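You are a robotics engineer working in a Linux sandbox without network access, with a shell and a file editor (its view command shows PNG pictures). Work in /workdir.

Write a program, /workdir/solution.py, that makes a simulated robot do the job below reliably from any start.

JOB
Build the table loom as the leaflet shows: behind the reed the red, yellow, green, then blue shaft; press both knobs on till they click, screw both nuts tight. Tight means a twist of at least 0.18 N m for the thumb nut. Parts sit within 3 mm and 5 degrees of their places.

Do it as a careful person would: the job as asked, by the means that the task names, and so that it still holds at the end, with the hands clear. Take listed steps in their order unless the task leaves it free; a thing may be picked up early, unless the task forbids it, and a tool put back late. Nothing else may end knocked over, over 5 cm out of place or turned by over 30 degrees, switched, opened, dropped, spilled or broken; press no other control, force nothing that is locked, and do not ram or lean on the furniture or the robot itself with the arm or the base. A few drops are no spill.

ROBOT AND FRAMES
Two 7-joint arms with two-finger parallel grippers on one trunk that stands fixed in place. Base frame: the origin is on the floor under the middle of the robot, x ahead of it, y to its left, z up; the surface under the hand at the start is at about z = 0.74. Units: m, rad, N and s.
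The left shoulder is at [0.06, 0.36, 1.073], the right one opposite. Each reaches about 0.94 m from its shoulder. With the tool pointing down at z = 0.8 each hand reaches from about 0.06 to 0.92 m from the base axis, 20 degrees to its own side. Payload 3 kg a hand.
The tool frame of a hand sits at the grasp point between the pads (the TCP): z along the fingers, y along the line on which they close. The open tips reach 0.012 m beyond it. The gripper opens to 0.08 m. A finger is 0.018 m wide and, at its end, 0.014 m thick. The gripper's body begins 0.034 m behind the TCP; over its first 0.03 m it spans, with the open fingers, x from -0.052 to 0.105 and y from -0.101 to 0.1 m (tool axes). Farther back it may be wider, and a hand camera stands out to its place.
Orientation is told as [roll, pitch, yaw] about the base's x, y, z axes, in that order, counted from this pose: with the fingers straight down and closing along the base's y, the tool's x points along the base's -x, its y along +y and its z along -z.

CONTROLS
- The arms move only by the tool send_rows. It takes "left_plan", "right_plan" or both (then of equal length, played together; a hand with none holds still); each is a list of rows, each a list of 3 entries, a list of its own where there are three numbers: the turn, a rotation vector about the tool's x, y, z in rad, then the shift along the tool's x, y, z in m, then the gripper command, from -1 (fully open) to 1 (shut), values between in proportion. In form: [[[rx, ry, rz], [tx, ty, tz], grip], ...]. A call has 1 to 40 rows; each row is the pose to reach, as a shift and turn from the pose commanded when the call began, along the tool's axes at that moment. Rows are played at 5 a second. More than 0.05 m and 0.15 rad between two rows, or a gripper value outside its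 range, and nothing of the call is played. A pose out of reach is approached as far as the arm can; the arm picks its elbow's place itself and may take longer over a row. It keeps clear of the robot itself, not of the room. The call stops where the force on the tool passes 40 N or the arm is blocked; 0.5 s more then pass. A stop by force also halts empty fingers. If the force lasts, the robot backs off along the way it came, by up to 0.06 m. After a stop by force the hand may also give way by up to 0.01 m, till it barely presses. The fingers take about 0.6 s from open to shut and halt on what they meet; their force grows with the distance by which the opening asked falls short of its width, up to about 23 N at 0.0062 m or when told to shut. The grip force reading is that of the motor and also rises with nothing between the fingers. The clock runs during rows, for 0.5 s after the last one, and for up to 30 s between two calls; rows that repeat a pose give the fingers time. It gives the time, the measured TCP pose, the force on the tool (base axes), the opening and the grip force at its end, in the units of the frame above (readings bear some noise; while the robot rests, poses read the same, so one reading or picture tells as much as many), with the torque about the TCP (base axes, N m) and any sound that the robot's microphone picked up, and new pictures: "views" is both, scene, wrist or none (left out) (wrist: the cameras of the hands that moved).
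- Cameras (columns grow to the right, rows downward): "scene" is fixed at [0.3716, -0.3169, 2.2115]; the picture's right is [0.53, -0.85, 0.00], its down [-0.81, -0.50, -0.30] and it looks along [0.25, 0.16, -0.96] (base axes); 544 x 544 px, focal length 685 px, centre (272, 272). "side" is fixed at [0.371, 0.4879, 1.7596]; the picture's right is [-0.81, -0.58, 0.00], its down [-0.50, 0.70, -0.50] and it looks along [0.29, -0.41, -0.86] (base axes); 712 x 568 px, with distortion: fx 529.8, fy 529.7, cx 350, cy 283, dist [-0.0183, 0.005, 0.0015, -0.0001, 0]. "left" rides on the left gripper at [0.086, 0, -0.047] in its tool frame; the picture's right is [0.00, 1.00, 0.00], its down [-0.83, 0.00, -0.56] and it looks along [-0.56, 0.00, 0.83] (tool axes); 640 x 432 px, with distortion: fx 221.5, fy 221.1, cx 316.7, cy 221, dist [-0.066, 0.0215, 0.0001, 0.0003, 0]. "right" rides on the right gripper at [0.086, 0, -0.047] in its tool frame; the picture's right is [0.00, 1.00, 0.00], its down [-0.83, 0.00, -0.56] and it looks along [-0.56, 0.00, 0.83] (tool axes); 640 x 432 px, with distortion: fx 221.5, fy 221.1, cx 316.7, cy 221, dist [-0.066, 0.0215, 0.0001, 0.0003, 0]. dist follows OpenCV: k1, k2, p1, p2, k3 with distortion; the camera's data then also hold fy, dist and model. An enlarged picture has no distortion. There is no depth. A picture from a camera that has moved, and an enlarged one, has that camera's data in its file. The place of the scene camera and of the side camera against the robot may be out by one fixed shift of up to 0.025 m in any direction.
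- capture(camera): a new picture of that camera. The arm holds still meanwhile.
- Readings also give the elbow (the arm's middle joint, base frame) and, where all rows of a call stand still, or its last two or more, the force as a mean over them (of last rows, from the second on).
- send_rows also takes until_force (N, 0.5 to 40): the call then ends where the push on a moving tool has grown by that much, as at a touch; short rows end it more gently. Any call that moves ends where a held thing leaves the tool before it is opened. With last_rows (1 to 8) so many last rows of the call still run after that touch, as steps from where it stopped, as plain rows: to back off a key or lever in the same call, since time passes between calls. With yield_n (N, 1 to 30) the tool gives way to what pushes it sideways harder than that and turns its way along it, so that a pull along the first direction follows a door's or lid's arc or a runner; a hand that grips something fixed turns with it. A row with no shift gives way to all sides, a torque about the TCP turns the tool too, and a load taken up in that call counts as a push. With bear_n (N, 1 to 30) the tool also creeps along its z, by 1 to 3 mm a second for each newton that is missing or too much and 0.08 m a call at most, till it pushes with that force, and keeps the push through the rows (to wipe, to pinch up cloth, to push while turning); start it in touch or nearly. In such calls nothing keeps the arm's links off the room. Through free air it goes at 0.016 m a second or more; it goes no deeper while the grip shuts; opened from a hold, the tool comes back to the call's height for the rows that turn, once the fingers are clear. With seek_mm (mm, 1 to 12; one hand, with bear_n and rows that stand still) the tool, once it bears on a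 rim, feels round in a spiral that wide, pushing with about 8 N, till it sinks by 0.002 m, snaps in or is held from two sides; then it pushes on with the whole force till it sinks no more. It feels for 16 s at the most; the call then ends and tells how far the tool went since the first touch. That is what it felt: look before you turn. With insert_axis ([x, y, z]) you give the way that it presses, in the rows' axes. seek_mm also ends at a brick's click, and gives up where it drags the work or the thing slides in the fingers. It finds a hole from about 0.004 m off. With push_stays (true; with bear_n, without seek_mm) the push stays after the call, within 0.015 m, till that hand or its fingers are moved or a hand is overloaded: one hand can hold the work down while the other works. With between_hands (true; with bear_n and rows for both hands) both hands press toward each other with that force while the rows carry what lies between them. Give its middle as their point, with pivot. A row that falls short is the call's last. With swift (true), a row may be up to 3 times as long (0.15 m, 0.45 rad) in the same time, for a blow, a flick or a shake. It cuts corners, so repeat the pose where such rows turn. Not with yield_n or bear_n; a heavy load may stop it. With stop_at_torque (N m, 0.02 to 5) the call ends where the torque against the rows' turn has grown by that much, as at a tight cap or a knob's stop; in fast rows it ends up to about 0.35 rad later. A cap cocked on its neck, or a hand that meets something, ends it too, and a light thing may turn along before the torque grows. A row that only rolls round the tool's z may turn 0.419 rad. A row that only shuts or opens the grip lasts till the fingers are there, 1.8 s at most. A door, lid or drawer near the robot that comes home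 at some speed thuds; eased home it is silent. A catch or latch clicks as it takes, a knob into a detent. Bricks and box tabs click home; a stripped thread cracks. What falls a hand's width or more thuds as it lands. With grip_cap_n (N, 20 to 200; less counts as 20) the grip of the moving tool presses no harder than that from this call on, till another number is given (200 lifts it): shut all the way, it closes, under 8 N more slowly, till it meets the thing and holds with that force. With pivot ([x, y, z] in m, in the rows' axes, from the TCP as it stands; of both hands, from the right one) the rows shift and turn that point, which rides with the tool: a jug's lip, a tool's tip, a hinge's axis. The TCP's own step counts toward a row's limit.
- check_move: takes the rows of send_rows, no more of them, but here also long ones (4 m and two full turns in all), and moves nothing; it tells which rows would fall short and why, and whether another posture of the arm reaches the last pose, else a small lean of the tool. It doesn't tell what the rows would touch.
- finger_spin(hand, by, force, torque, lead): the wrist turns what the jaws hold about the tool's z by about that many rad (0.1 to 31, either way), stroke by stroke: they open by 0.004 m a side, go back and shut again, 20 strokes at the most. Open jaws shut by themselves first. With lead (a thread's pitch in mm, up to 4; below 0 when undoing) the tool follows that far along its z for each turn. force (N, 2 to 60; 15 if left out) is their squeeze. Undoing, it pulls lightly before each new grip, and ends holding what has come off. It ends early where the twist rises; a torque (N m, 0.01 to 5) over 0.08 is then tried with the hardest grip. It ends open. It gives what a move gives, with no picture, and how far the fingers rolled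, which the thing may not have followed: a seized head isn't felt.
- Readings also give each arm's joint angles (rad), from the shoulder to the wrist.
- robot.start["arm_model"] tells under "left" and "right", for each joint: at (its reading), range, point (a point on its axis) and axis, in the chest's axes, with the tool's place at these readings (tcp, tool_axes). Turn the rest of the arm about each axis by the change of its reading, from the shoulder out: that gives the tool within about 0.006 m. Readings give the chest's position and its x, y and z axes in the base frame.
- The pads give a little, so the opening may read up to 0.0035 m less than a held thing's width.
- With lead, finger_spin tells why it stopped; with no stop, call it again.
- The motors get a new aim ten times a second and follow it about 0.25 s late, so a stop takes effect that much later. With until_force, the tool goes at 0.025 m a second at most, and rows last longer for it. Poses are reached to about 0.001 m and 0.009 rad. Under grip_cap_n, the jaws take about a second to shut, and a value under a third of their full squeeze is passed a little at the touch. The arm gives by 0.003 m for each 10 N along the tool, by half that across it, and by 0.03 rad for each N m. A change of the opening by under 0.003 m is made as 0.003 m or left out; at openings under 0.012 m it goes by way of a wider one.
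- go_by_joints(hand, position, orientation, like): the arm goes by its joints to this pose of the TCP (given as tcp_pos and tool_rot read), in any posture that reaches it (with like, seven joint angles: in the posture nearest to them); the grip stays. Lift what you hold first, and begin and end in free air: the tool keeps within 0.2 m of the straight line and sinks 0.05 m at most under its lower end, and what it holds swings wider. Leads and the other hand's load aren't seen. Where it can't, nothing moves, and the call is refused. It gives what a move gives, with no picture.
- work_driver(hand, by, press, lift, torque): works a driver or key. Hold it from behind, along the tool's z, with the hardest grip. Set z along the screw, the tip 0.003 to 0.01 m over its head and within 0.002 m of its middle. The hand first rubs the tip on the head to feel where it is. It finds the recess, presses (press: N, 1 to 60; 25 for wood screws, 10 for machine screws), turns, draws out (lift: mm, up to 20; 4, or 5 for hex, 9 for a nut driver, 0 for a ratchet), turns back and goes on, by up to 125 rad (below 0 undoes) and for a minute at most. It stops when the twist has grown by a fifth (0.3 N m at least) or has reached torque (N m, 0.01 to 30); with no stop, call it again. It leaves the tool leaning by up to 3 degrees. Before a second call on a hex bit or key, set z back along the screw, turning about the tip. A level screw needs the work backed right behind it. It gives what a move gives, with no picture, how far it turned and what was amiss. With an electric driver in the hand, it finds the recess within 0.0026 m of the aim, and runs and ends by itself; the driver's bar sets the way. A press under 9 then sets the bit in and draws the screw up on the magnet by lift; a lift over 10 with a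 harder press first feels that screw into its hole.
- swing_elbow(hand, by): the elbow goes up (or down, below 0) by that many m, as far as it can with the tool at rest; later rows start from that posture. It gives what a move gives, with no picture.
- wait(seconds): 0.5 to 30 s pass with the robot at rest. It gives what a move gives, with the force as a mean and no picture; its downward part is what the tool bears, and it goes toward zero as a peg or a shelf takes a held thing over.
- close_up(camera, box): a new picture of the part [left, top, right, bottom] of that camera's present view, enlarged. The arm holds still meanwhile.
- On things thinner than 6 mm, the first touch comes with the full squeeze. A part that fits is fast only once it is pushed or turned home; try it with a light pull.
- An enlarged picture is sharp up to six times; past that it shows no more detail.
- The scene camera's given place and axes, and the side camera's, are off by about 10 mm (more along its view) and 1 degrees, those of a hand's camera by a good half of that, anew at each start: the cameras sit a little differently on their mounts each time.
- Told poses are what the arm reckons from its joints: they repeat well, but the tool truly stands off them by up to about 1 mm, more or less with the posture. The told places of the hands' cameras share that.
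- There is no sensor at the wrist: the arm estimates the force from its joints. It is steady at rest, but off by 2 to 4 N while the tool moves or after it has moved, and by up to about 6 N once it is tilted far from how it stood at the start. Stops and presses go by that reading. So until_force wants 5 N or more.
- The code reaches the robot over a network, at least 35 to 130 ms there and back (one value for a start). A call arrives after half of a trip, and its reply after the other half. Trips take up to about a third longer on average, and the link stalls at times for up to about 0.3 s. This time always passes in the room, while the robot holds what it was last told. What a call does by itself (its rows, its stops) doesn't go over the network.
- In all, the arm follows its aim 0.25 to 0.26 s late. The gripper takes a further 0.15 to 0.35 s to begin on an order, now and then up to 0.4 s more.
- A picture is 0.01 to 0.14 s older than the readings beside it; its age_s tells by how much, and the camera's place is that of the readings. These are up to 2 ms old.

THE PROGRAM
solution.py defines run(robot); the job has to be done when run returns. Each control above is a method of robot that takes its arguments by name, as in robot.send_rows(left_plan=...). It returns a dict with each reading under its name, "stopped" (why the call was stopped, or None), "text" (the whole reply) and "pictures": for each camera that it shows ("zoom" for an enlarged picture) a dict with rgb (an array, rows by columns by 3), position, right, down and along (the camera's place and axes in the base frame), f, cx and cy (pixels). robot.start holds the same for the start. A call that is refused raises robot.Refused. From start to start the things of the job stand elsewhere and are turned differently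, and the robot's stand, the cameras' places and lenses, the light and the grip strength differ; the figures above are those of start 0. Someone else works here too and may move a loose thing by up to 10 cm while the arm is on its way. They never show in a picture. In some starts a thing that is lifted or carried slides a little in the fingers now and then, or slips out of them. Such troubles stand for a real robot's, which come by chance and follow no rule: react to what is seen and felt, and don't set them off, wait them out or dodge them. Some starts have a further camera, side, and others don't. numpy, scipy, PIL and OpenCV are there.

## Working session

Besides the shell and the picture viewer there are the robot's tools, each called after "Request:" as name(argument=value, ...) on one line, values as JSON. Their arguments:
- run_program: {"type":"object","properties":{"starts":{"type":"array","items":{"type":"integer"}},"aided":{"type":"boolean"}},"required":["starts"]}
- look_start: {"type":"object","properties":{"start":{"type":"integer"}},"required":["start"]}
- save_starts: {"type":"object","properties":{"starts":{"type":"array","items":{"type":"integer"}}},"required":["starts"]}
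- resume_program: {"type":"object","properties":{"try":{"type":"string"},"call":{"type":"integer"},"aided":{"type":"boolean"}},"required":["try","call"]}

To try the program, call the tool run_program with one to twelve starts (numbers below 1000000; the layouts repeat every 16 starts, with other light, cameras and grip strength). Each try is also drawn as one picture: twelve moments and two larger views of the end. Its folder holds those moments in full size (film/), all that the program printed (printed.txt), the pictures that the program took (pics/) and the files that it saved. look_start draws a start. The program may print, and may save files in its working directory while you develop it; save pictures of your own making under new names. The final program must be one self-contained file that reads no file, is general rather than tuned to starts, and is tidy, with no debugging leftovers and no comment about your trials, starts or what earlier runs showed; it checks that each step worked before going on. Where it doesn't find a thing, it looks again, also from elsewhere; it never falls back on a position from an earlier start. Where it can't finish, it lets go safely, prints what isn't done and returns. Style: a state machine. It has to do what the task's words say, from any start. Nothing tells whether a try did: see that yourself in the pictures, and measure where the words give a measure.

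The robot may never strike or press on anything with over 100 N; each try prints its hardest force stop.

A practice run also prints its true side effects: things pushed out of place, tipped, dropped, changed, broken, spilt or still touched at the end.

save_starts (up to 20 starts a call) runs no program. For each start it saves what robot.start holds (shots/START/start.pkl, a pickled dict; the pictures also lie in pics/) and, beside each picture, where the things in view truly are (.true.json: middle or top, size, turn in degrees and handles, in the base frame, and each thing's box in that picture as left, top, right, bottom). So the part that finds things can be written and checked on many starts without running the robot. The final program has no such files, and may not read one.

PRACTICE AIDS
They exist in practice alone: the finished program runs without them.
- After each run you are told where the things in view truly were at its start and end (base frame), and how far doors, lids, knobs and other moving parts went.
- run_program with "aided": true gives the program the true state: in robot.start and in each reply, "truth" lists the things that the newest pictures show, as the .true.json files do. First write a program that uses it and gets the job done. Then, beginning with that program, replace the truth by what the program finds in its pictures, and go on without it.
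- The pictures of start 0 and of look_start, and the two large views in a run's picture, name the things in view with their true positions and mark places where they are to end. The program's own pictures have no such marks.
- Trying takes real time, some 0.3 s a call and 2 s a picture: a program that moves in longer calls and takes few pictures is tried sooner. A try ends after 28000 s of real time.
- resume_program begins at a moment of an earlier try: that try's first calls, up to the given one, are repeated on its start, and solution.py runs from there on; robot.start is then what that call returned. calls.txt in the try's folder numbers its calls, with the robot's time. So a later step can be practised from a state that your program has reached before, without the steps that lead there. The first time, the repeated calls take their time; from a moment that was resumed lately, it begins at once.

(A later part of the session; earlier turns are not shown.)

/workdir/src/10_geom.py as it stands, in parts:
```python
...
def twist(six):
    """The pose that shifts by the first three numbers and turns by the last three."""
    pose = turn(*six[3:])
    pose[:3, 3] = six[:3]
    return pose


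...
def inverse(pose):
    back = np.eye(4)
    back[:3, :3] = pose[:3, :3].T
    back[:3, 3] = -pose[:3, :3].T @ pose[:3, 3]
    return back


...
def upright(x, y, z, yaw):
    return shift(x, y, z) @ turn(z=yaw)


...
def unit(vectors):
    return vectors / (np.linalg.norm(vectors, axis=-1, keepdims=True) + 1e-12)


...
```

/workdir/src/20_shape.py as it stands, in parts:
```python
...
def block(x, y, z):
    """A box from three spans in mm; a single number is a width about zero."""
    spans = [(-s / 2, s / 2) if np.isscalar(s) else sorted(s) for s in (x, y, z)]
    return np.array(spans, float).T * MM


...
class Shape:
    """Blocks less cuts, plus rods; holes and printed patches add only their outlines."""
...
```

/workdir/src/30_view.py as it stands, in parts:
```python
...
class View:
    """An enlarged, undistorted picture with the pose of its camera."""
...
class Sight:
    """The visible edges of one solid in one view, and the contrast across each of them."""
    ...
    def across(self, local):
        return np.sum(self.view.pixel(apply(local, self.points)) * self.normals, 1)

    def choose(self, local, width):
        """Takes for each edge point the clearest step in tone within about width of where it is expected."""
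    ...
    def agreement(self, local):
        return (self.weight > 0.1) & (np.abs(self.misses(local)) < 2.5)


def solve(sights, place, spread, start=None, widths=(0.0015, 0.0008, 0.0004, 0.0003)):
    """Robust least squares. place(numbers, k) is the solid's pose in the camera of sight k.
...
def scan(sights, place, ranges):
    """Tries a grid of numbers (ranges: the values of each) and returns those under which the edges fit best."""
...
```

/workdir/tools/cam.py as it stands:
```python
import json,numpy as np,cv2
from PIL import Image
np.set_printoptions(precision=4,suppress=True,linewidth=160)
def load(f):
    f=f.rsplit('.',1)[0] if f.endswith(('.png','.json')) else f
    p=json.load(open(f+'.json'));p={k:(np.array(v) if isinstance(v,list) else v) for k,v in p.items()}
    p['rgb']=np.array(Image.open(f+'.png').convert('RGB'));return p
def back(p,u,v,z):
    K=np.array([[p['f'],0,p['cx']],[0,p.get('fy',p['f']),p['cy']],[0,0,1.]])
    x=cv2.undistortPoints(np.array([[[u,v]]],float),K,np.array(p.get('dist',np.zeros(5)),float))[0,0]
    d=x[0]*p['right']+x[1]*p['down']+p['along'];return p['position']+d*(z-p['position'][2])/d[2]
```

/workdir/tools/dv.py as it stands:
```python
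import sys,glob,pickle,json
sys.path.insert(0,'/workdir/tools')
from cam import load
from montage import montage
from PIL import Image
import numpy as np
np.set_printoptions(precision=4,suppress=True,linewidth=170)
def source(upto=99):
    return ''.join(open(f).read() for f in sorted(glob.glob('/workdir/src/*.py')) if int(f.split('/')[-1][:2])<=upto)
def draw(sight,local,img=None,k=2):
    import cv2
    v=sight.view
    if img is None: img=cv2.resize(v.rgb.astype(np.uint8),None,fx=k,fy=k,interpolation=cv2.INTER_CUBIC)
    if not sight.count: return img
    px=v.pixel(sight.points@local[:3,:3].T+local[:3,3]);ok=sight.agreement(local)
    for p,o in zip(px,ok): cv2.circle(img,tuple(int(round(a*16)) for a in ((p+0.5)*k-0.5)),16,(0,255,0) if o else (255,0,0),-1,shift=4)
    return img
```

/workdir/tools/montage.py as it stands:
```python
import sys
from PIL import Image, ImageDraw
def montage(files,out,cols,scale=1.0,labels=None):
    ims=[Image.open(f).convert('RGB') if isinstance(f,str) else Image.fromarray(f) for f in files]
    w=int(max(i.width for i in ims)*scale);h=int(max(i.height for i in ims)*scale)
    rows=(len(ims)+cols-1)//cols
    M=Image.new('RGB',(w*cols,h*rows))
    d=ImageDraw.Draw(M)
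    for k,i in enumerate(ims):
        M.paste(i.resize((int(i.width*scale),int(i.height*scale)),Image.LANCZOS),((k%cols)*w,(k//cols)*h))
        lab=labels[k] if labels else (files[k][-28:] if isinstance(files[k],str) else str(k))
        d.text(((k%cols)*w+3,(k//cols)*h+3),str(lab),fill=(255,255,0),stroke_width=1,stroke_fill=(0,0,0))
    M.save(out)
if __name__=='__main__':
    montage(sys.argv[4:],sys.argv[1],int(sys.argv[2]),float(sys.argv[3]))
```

View /workdir/tmp/m1.png

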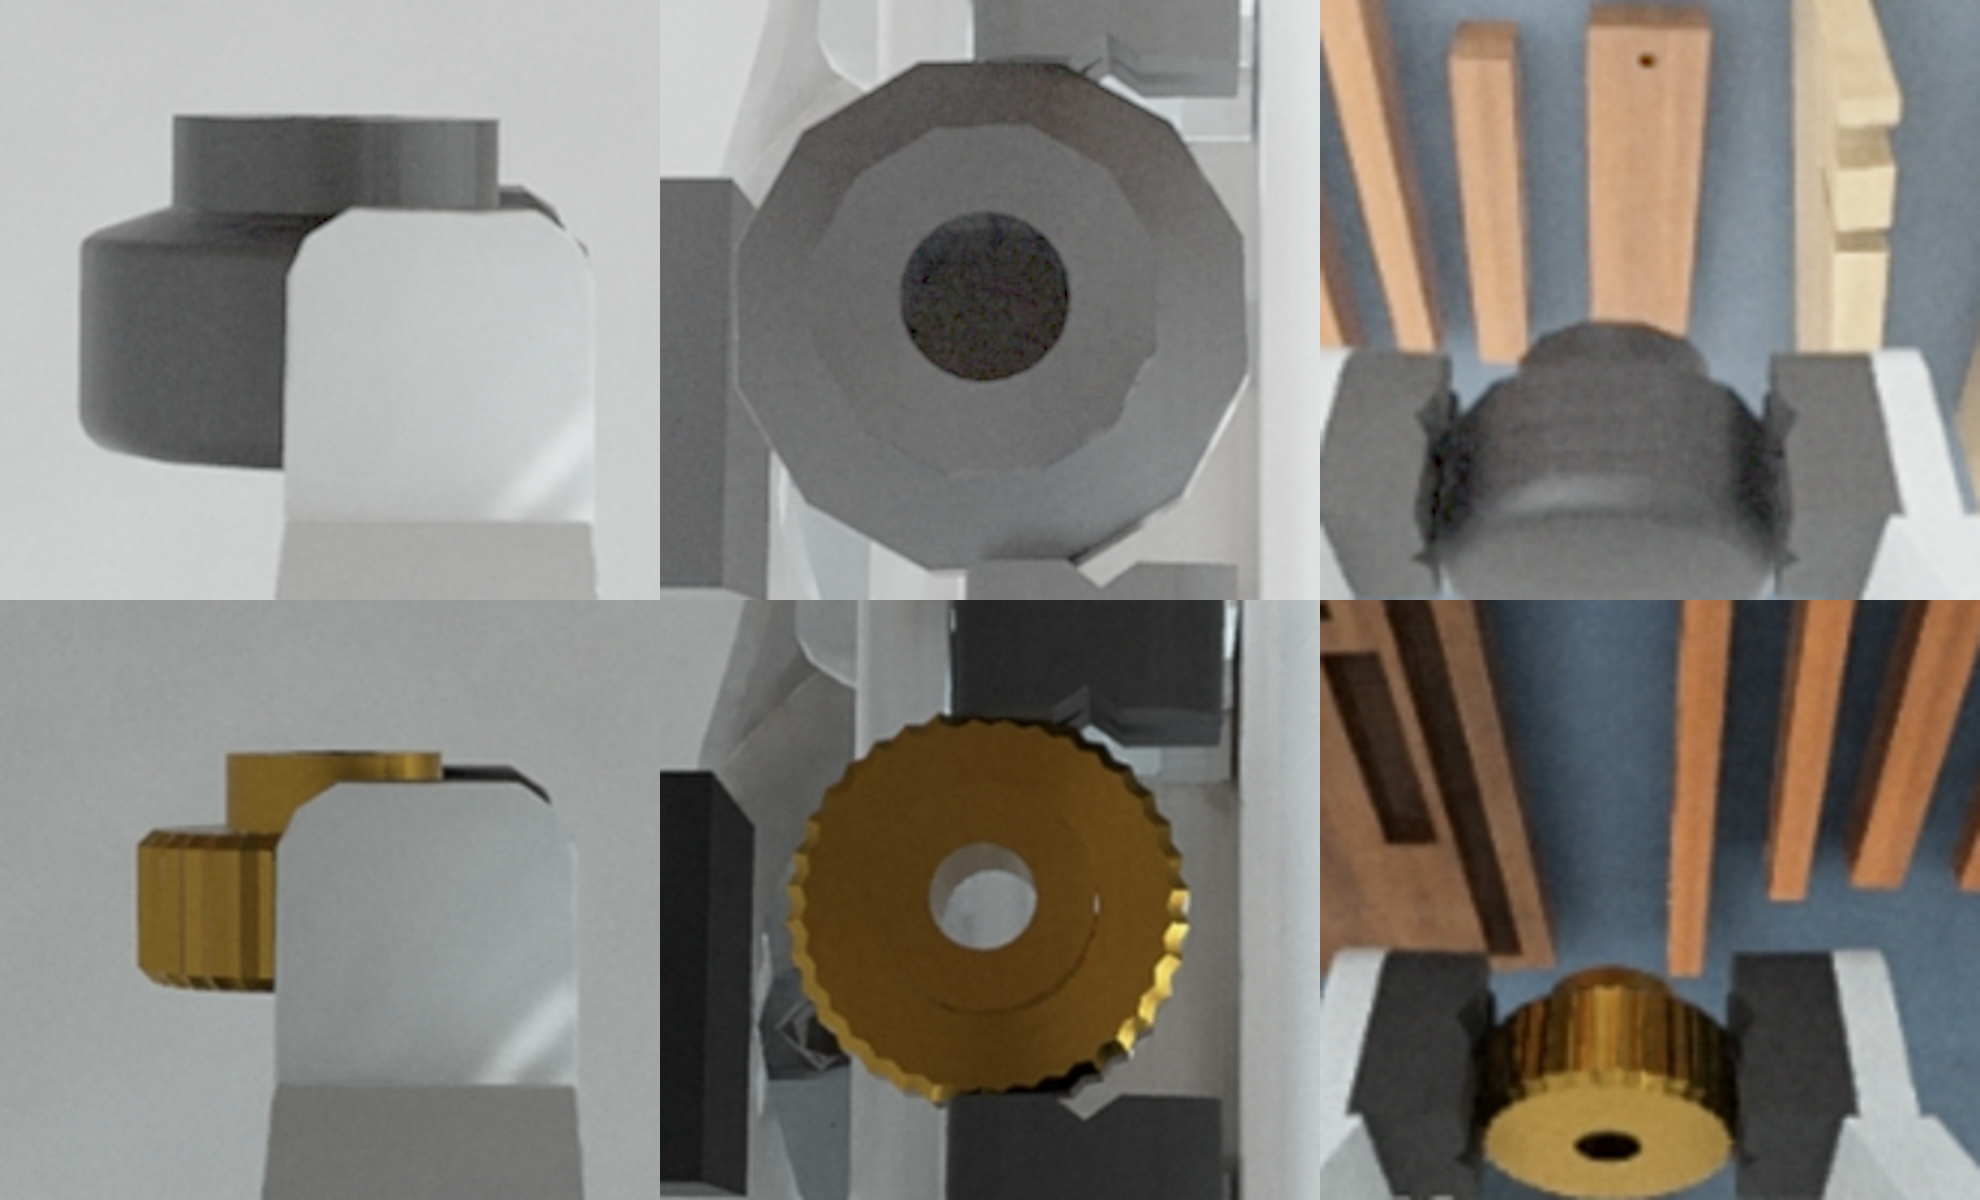

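```bash
cd /workdir; cat > src/25_parts.py <<'E'
# ---------------------------------------------------------------- the parts of the loom
# Each part has its origin under its middle, its length along x and its thickness along y.
# The base has x to the weaver's right and y to the back.

def pair(make):
    return [make(-1), make(1)]


def about(middle, width):
    return middle - width / 2, middle + width / 2


SHAPES = {
    "base": Shape(
        [block(270, 324, (0, 26))],
        pair(lambda s: block(about(113 * s, 16.8), 300.8, (12, 26)))
        + pair(lambda s: block(about(87 * s, 22.8), about(14, 106.8), (12, 26)))
        + [block(170.8, about(-58, 8.8), (12, 26))],
        patches=[block(90.4, about(-143, 26.4), (26, 26))]),
    "side": Shape(
        [block(300, 16, (0, 100))],
        pair(lambda s: block(about(92 * s, 11.2), 16, (64, 100)))
        + pair(lambda s: block(about(132 * s, 17), 16, (90, 100)))),
    "beam": Shape([block(268, 16, (0, 26))], pair(lambda s: block(about(113 * s, 17), 16, (0, 6)))),
    "post": Shape(
        [block(106, 22, (0, 166))],
        [block(about(x, 7), (3.5, 11), (52, 166)) for x in (-36, -12, 12, 36)],
        [rod(2, (166, 194), 6, (0, -4, 0))]),
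    "top": Shape([block(212, 44, (0, 16))], holes=pair(lambda s: rod(2, (0, 16), 7, (91 * s, 0, 0)))),
    "cap": Shape([block(190, 22, (0, 24))], [block(170.8, 8.8, (0, 12))]),
    "shaft": Shape([block(166, 6, (0, 105))], [block(142, 6, (12, 89))]),
    "reed": Shape([block(170, 8, (0, 135))], [block(146, 8, (62, 121))]),
    "roller": Shape(rods=[rod(0, (-122, 142), 10), rod(0, (-103, 103), 26), rod(0, (-70, 70), 31)]),
    "knob": Shape(rods=[rod(2, (0, 7), 22), rod(2, (8, 23), 33.2)]),
    "nut": Shape(rods=[rod(2, (0, 5), 14.5), rod(2, (5.4, 15.7), 25.4)], holes=[rod(2, (0, 16), 7)]),
}


E
cat > dev/m3.py <<'E'
import sys;sys.path.insert(0,'tools')
from dv import *
exec(source(30))
def tickfit(sights,locs,S,sym=(1,1,0),radial=None):
    # regress residuals on offsets of each distinct coordinate + pose per view
    cols={};J=[];r=[];w=[];off=0;N=sum(s.count for s in sights)
    for k,(s,L) in enumerate(zip(sights,locs)):
        s.choose(L,0.0008);a=s.across(L);sl=slice(off,off+s.count);off+=s.count
        sig=np.hypot(0.4,0.00015*s.scale)
        r.append((s.target-a)/sig);w.append(s.weight)
        G=np.stack([(s.across(L@twist(1e-6*e))-a)/1e-3 for e in np.eye(6)],1)/sig[:,None]
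        for j in range(6): cols.setdefault(('p',k,j),np.zeros(N))[sl]=G[:,j]*(1 if j<3 else 10)
        for ax in range(3):
            if radial is not None and ax!=radial: continue
            c=np.round(s.points[:,ax]*1e3,1);m=np.abs(s.tangents[:,ax])<1e-6
            key=np.abs(c) if sym[ax] else c
            for v in np.unique(key[m]):
                mm=m&(key==v)
                if mm.sum()>3: cols.setdefault(('xyz'[ax],float(v)),np.zeros(N))[sl]=G[:,ax]*mm*(np.sign(c) if sym[ax] else 1)
        if radial is not None:
            q=s.points*(1-np.eye(3)[radial]);rr=np.round(np.linalg.norm(q,axis=1)*1e3,1)
            for v in np.unique(rr): cols.setdefault(('r',float(v)),np.zeros(N))[sl]=(G[:,:3]*unit(q)).sum(1)*(rr==v)
    keys=list(cols);A=np.stack([cols[k] for k in keys],1);r=np.concatenate(r);w=np.concatenate(w);x=np.zeros(len(keys))
    pr=np.array([1/1.0**2 if k[0]=='p' else 1/1.0**2 for k in keys])
    for lim in (6,4,3,2,2,2):
        t=w/(1+((r-A@x)/lim)**2)**2;x=np.linalg.solve((A.T*t)@A+np.diag(pr),(A.T*t)@r)
    print({k:round(k[1]+v,2).item() for k,v in sorted(zip(keys,x),key=lambda a:str(a[0][0])) if k[0]!='p'})
if __name__=='__main__':
    S=SHAPES['base']
    P='runs/007_start4/pics/'
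    views=[View(load(P+n+'_zoom')) for n in ('004','006','009','011','014','016','019')]
    pose=upright(0.817,-0.155,0.74,-85*DEG)
    ims=[];sights=[];locs=[]
    for v in views:
        L=inverse(v.pose)@pose
        s=Sight(v,S,pose,0.02);pl=lambda n,k:L@twist(n)
        n=scan([s],pl,[np.arange(-12,13)*MM]*2+[np.arange(-8,9,2)*MM,[0],[0],np.arange(-2,3)*0.5*DEG])
        for it in range(3):
            s=Sight(v,S,pose@twist(n),0.005)
            n,e=solve([s],pl,[.01,.01,.01,.02,.02,.02],n,widths=(0.003,0.002,0.001,0.0005))
        print(n*1e3,s.agreement(L@twist(n)).mean(),s.count)
        ims.append(draw(s,L@twist(n)));sights.append(s);locs.append(L@twist(n))
    tickfit(sights,locs,S,(1,0,0))
    for nv in (3,4,5,7):
        pl=lambda n,k: inverse(views[k].told@twist(n[:6]))@pose@twist(n[6:])
        n,e=solve(sights[:nv],pl,[.006]*3+[.01]*3+[.01,.01,.003,.002,.002,.02],widths=(None,None,None,0.001,0.0005,0.0003))
        print(nv,n*1e3,'\n  ',e*1e3,[round(s.agreement(pl(n,k)).mean(),2).item() for k,s in enumerate(sights)])
    for k,s in enumerate(sights):
        m,e=solve([s],lambda m,_:pl(n,k)@twist(m),[.003,.003,.003,0,0,.01]);print('   own',m*1e3)
    print(pose@twist(n[6:]));np.save('tmp/mountR4.npy',twist(n[:6]))
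    montage([ims[0],ims[6]],'tmp/m1.png',2,0.75)
E
python3 dev/m3.py
```

```text
[  1.5578  -9.5855   5.3048 -13.4416   5.4275 -11.5225] 0.773015873015873 1260
[  9.1852   0.9284   5.1969  -6.59   -11.6531 -12.2816] 0.909716908951798 1307
[ -0.8954   5.4433   9.9453   8.7166  -4.4641 -13.6211] 0.8294573643410853 1161
[  7.934   -3.6486   6.6208 -11.5657  -7.376  -13.0032] 0.8485370051635112 1162
[ -6.6487  -7.4313   5.5184  -3.351   11.8591 -11.783 ] 0.8492003046458492 1313
[  2.4541  -8.4076   5.8861 -12.5904   7.28   -12.2289] 0.9011532125205931 607
[  2.3644  -8.6441   5.3426 -12.4678   4.4305 -12.0322] 0.7876230661040787 711
{('x', 45.2): 45.44, ('x', 75.6): 75.79, ('x', 85.4): 85.32, ('x', 98.4): 98.42, ('x', 104.6): 104.88, ('x', 121.4): 121.44, ('x', 135.0): 135.21, ('y', -162.0): -162.16, ('y', -156.2): -156.33, ('y', -150.4): -150.37, ('y', -129.8): -129.73, ('y', -62.4): -62.18, ('y', -53.6): -53.78, ('y', -39.4): -39.19, ('y', 67.4): 67.47, ('y', 150.4): 150.51, ('y', 162.0): 162.26, ('z', 0.0): 2.76, ('z', 12.0): 10.16, ('z', 26.0): 25.65}
3 [  3.271    0.0376   9.3141 -11.8869  -0.9468  -6.5172  -0.5358  -0.7571  -0.3439  -1.469   -0.2148  -7.1999] 
   [0.2861 0.3286 0.4052 0.716  1.1081 1.6604 0.1497 0.0921 0.441  0.7904 0.9325 1.8757] [0.77, 0.91, 0.83, 0.83, 0.82, 0.83, 0.76]
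4 [  3.1868   0.2906   8.7424 -11.7578   0.0633  -9.0002  -0.7372  -0.8904   0.272   -1.5428  -0.4541  -4.5708] 
   [0.2316 0.2698 0.2508 0.6636 0.7358 1.0834 0.1026 0.0587 0.2678 0.7455 0.8127 1.156 ] [0.77, 0.91, 0.83, 0.85, 0.82, 0.78, 0.78]
5 [  3.1003   0.3269   8.6453 -11.9724   0.2011  -7.7465  -0.67    -0.9651   0.2938  -1.9303  -0.3154  -5.581 ] 
   [0.1683 0.2449 0.1996 0.5784 0.5244 0.7095 0.0871 0.0496 0.2323 0.5911 0.6734 0.8121] [0.78, 0.91, 0.84, 0.85, 0.85, 0.83, 0.76]
7 [  3.5923   0.3738   8.5485 -12.1024  -1.6682  -5.6709  -0.3847  -1.0416   0.5191  -1.5087   0.9034  -8.3565] 
   [0.0946 0.2001 0.1991 0.4477 0.3292 0.5375 0.0657 0.0476 0.2309 0.5328 0.5676 0.6028] [0.79, 0.9, 0.83, 0.85, 0.84, 0.89, 0.78]
   own [-0.2516  0.1833  0.041   0.      0.      0.6585]
   own [ 0.0648  0.1332 -0.0242  0.      0.     -0.0925]
   own [-0.005  -0.0209 -0.0825  0.      0.      0.0752]
   own [ 0.004  -0.1439 -0.034   0.      0.     -0.1713]
   own [ 0.028  -0.2518 -0.0904  0.      0.      0.543 ]
   own [ 0.1309 -0.2438  0.0135  0.      0.     -0.293 ]
   own [0.0522 0.1336 0.418  0.     0.     0.6996]
[[ 0.0788  0.9969  0.0016  0.8159]
 [-0.9969  0.0788 -0.0008 -0.1547]
 [-0.0009 -0.0015  1.      0.7405]
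 [ 0.      0.      0.      1.    ]]
```

View /workdir/tmp/m1.png

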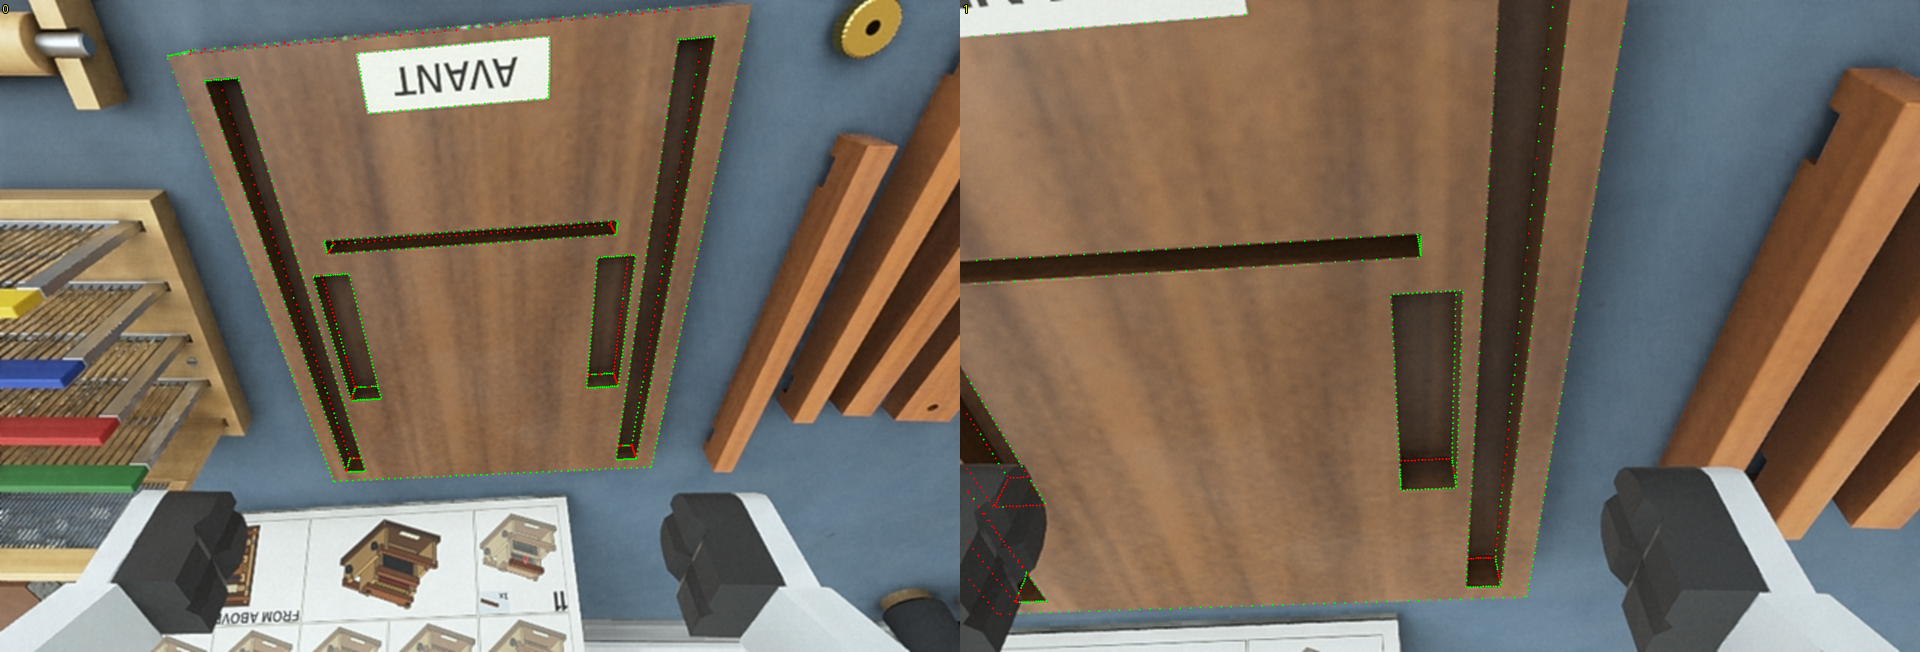

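```bash
cd /workdir && ls -la . src dev tools runs | head -100
```

```text
.:
total 52
drwxr-xr-x 10 agent agent 4096 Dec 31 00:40 .
drwxr-xr-x 22 root  root  4096 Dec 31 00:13 ..
drwxr-xr-x  2 agent agent 4096 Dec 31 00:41 dev
drwxr-xr-x  2 agent agent 4096 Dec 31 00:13 pics
drwxr-xr-x  7 agent agent 4096 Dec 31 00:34 runs
drwxr-xr-x 34 agent agent 4096 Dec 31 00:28 shots
-rw-r--r--  1 agent agent 6445 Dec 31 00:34 solution.py
drwxr-xr-x  2 agent agent 4096 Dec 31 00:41 src
drwxr-xr-x  3 agent agent 4096 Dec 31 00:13 start0
drwxr-xr-x  2 agent agent 4096 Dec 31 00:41 tmp
drwxr-xr-x  2 agent agent 4096 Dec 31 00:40 tools

dev:
total 40
drwxr-xr-x  2 agent agent 4096 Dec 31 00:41 .
drwxr-xr-x 10 agent agent 4096 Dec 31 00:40 ..
-rw-r--r--  1 agent agent  699 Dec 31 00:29 e1.py
-rw-r--r--  1 agent agent 1977 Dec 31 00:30 e2.py
-rw-r--r--  1 agent agent 2158 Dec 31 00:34 e3.py
-rw-r--r--  1 agent agent 4287 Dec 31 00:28 lib0.py
-rw-r--r--  1 agent agent 1118 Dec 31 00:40 m1.py
-rw-r--r--  1 agent agent 1406 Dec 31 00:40 m2.py
-rw-r--r--  1 agent agent 3109 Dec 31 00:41 m3.py

runs:
total 28
drwxr-xr-x  7 agent agent 4096 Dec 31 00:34 .
drwxr-xr-x 10 agent agent 4096 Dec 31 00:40 ..
drwxr-xr-x  4 agent agent 4096 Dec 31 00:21 002_start4
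drwxr-xr-x  4 agent agent 4096 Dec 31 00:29 004_start4
drwxr-xr-x  4 agent agent 4096 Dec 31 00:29 005_start4
drwxr-xr-x  4 agent agent 4096 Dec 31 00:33 006_start4
drwxr-xr-x  4 agent agent 4096 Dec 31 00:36 007_start4

src:
total 32
drwxr-xr-x  2 agent agent 4096 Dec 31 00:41 .
drwxr-xr-x 10 agent agent 4096 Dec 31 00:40 ..
-rw-r--r--  1 agent agent 1629 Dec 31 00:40 10_geom.py
-rw-r--r--  1 agent agent 5815 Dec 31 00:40 20_shape.py
-rw-r--r--  1 agent agent 1770 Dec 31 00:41 25_parts.py
-rw-r--r--  1 agent agent 7542 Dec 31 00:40 30_view.py

tools:
total 24
drwxr-xr-x  2 agent agent 4096 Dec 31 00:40 .
drwxr-xr-x 10 agent agent 4096 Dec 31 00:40 ..
-rw-r--r--  1 agent agent  654 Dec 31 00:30 cam.py
-rw-r--r--  1 agent agent  794 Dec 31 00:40 dv.py
-rw-r--r--  1 agent agent  826 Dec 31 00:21 montage.py
-rw-r--r--  1 agent agent 1596 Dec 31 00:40 rect.py
```

```bash
cd /workdir && cat src/10_geom.py src/20_shape.py src/25_parts.py
```

```text
import itertools

import cv2
import numpy as np
from scipy.spatial.transform import Rotation

MM = 0.001
DEG = np.pi / 180
UP = np.array([0.0, 0.0, 1.0])
HANDS = ("left", "right")


# ---------------------------------------------------------------- rigid motions

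def shift(x=0.0, y=0.0, z=0.0):
    pose = np.eye(4)
    pose[:3, 3] = x, y, z
    return pose


def turn(x=0.0, y=0.0, z=0.0):
    pose = np.eye(4)
    pose[:3, :3] = cv2.Rodrigues(np.array([x, y, z], float))[0]
    return pose


def twist(six):
    """The pose that shifts by the first three numbers and turns by the last three."""
    pose = turn(*six[3:])
    pose[:3, 3] = six[:3]
    return pose


def untwist(pose):
    return np.r_[pose[:3, 3], Rotation.from_matrix(pose[:3, :3]).as_rotvec()]


def inverse(pose):
    back = np.eye(4)
    back[:3, :3] = pose[:3, :3].T
    back[:3, 3] = -pose[:3, :3].T @ pose[:3, 3]
    return back


def apply(pose, points):
    return points @ pose[:3, :3].T + pose[:3, 3]


def upright(x, y, z, yaw):
    return shift(x, y, z) @ turn(z=yaw)


def yaw_of(pose):
    return np.arctan2(pose[1, 0], pose[0, 0])


def wrap(angle, period=2 * np.pi):
    return (angle + period / 2) % period - period / 2


def unit(vectors):
    return vectors / (np.linalg.norm(vectors, axis=-1, keepdims=True) + 1e-12)


def apart(a, b):
    """Distance and angle between two poses."""
    six = untwist(inverse(a) @ b)
    return np.linalg.norm(six[:3]), np.linalg.norm(six[3:])


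def blend(a, b, share):
    pose = a @ turn(*untwist(inverse(a) @ b)[3:] * share)
    pose[:3, 3] = a[:3, 3] + (b[:3, 3] - a[:3, 3]) * share
    return pose


# ---------------------------------------------------------------- solids

def block(x, y, z):
    """A box from three spans in mm; a single number is a width about zero."""
    spans = [(-s / 2, s / 2) if np.isscalar(s) else sorted(s) for s in (x, y, z)]
    return np.array(spans, float).T * MM


def rod(axis, span, diameter, at=(0, 0, 0)):
    """A cylinder along a local axis, in mm."""
    return axis, np.array(sorted(span)) * MM, diameter / 2 * MM, np.array(at, float) * MM


def along_edge(a, b):
    length = np.linalg.norm(b - a) / MM
    count = max(3, int(3.2 * np.sqrt(length)))
    inset = min(0.25, 1.0 / length)
    share = np.linspace(inset, 1 - inset, count)[:, None]
    return a + share * (b - a), np.tile(unit(b - a), (count, 1))


def round_rim(axis, level, radius, at):
    angle = np.linspace(0, 2 * np.pi, int(12 * np.sqrt(radius / MM)), endpoint=False)[:, None]
    u, v, w = np.roll(np.eye(3), -axis - 1, axis=0)
    out = np.cos(angle) * u + np.sin(angle) * v
    return at + level * w + radius * out, np.cross(w, out)


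class Shape:
    """Blocks less cuts, plus rods; holes and printed patches add only their outlines."""

    def __init__(self, blocks=(), cuts=(), rods=(), holes=(), patches=()):
        self.rods = list(rods)
        edges = []
        self.boxes = np.zeros((0, 2, 3))
        if len(blocks):
            self._carve(blocks, cuts, edges)
        for axis, span, radius, at in list(rods) + list(holes):
            edges += [round_rim(axis, level, radius, at) for level in span]
        for low, high in patches:
            corners = [np.where(pick, high, low) for pick in ((0, 0, 0), (1, 0, 0), (1, 1, 0), (0, 1, 0))]
            edges += [along_edge(corners[k - 1], corners[k]) for k in range(4)]
        self.points = np.vstack([e[0] for e in edges])
        self.tangents = np.vstack([e[1] for e in edges])
        self.hull = list(blocks)
        for axis, span, radius, at in self.rods:
            box = np.array([at - radius, at + radius])
            box[:, axis] = span
            self.hull.append(box)
        self.hull = np.array(self.hull)
        self.bounds = np.array([self.hull[:, 0].min(0), self.hull[:, 1].max(0)])
        self.corners = np.array(list(itertools.product(*self.bounds.T)))

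    def _carve(self, blocks, cuts, edges):
        ticks = [np.unique(np.round([b[:, k] for b in list(blocks) + list(cuts)], 7)) for k in range(3)]
        middles = np.stack(np.meshgrid(*[(t[1:] + t[:-1]) / 2 for t in ticks], indexing="ij"), -1)

        def inside(boxes):
            found = np.zeros(middles.shape[:3], bool)
            for low, high in boxes:
                found |= np.all((middles > low) & (middles < high), -1)
            return found

        solid = inside(blocks) & ~inside(cuts)
        padded = np.pad(solid, 1).astype(int)
        for axis in range(3):
            order = np.roll([0, 1, 2], -axis)
            cells = padded.transpose(order)
            crease = (cells[:, 1:, 1:] + cells[:, :-1, 1:] + cells[:, 1:, :-1] + cells[:, :-1, :-1]) % 2
            for j, k in np.argwhere(crease.any(0)):
                for run in np.flatnonzero(np.diff(crease[:, j, k])).reshape(-1, 2):
                    ends = np.zeros((2, 3))
                    ends[:, order] = [[ticks[order[0]][i], ticks[order[1]][j], ticks[order[2]][k]] for i in run]
                    edges.append(along_edge(*ends))
        boxes, rest = [], solid.copy()
        while rest.any():
            low = np.argwhere(rest)[0]
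            high = low + 1
            for axis in range(3):
                while high[axis] < solid.shape[axis]:
                    wider = high + np.eye(3, dtype=int)[axis]
                    if not solid[tuple(map(slice, low, wider))].all():
                        break
                    high = wider
            rest[tuple(map(slice, low, high))] = False
            boxes.append([[ticks[k][end[k]] for k in range(3)] for end in (low, high)])
        self.boxes = np.array(boxes)

    def outline(self, eye):
        """Points and tangents of all edges, with the flanks of the rods as seen from eye."""
        points, tangents = [self.points], [self.tangents]
        for axis, span, radius, at in self.rods:
            w = np.eye(3)[axis]
            to_eye = (eye - at) * (1 - w)
            near = min(radius / (np.linalg.norm(to_eye) + 1e-9), 1.0)
            for side in (-1, 1):
                out = near * unit(to_eye) + side * np.sqrt(1 - near ** 2) * np.cross(w, unit(to_eye))
                flank = along_edge(*(at + radius * out + level * w for level in span))
                points.append(flank[0])
                tangents.append(flank[1])
        return np.vstack(points), np.vstack(tangents)

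    def hides(self, eye, points, swell=-0.00015):
        """Which points lie behind or in this solid, seen from eye; all in its own frame."""
        ray = points - eye
        ray = np.where(np.abs(ray) < 1e-9, 1e-9, ray)
        low = (self.boxes[:, None, 0] - swell - eye) / ray
        high = (self.boxes[:, None, 1] + swell - eye) / ray
        enter, leave = np.minimum(low, high).max(-1), np.maximum(low, high).min(-1)
        hidden = ((enter < leave) & (enter < 1) & (leave > 0)).any(0)
        for axis, span, radius, at in self.rods:
            across = 1 - np.eye(3)[axis]
            a, b = (ray ** 2) @ across, ray @ ((eye - at) * across)
            square = b ** 2 - a * ((eye - at) ** 2 @ across - (radius + swell) ** 2)
            root = np.sqrt(np.maximum(square, 0))
            ends = (span[:, None] + [[-swell], [swell]] - eye[axis]) / ray[:, axis]
            enter = np.maximum((-b - root) / a, ends.min(0))
            leave = np.minimum((-b + root) / a, ends.max(0))
            hidden |= (square > 0) & (enter < leave) & (enter < 1) & (leave > 0)
        return hidden


# ---------------------------------------------------------------- the parts of the loom
# Each part has its origin under its middle, its length along x and its thickness along y.
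# The base has x to the weaver's right and y to the back.

def pair(make):
    return [make(-1), make(1)]


def about(middle, width):
    return middle - width / 2, middle + width / 2


SHAPES = {
    "base": Shape(
        [block(270, 324, (0, 26))],
        pair(lambda s: block(about(113 * s, 16.8), 300.8, (12, 26)))
        + pair(lambda s: block(about(87 * s, 22.8), about(14, 106.8), (12, 26)))
        + [block(170.8, about(-58, 8.8), (12, 26))],
        patches=[block(90.4, about(-143, 26.4), (26, 26))]),
    "side": Shape(
        [block(300, 16, (0, 100))],
        pair(lambda s: block(about(92 * s, 11.2), 16, (64, 100)))
        + pair(lambda s: block(about(132 * s, 17), 16, (90, 100)))),
    "beam": Shape([block(268, 16, (0, 26))], pair(lambda s: block(about(113 * s, 17), 16, (0, 6)))),
    "post": Shape(
        [block(106, 22, (0, 166))],
        [block(about(x, 7), (3.5, 11), (52, 166)) for x in (-36, -12, 12, 36)],
        [rod(2, (166, 194), 6, (0, -4, 0))]),
    "top": Shape([block(212, 44, (0, 16))], holes=pair(lambda s: rod(2, (0, 16), 7, (91 * s, 0, 0)))),
    "cap": Shape([block(190, 22, (0, 24))], [block(170.8, 8.8, (0, 12))]),
    "shaft": Shape([block(166, 6, (0, 105))], [block(142, 6, (12, 89))]),
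    "reed": Shape([block(170, 8, (0, 135))], [block(146, 8, (62, 121))]),
    "roller": Shape(rods=[rod(0, (-122, 142), 10), rod(0, (-103, 103), 26), rod(0, (-70, 70), 31)]),
    "knob": Shape(rods=[rod(2, (0, 7), 22), rod(2, (8, 23), 33.2)]),
    "nut": Shape(rods=[rod(2, (0, 5), 14.5), rod(2, (5.4, 15.7), 25.4)], holes=[rod(2, (0, 16), 7)]),
}
```

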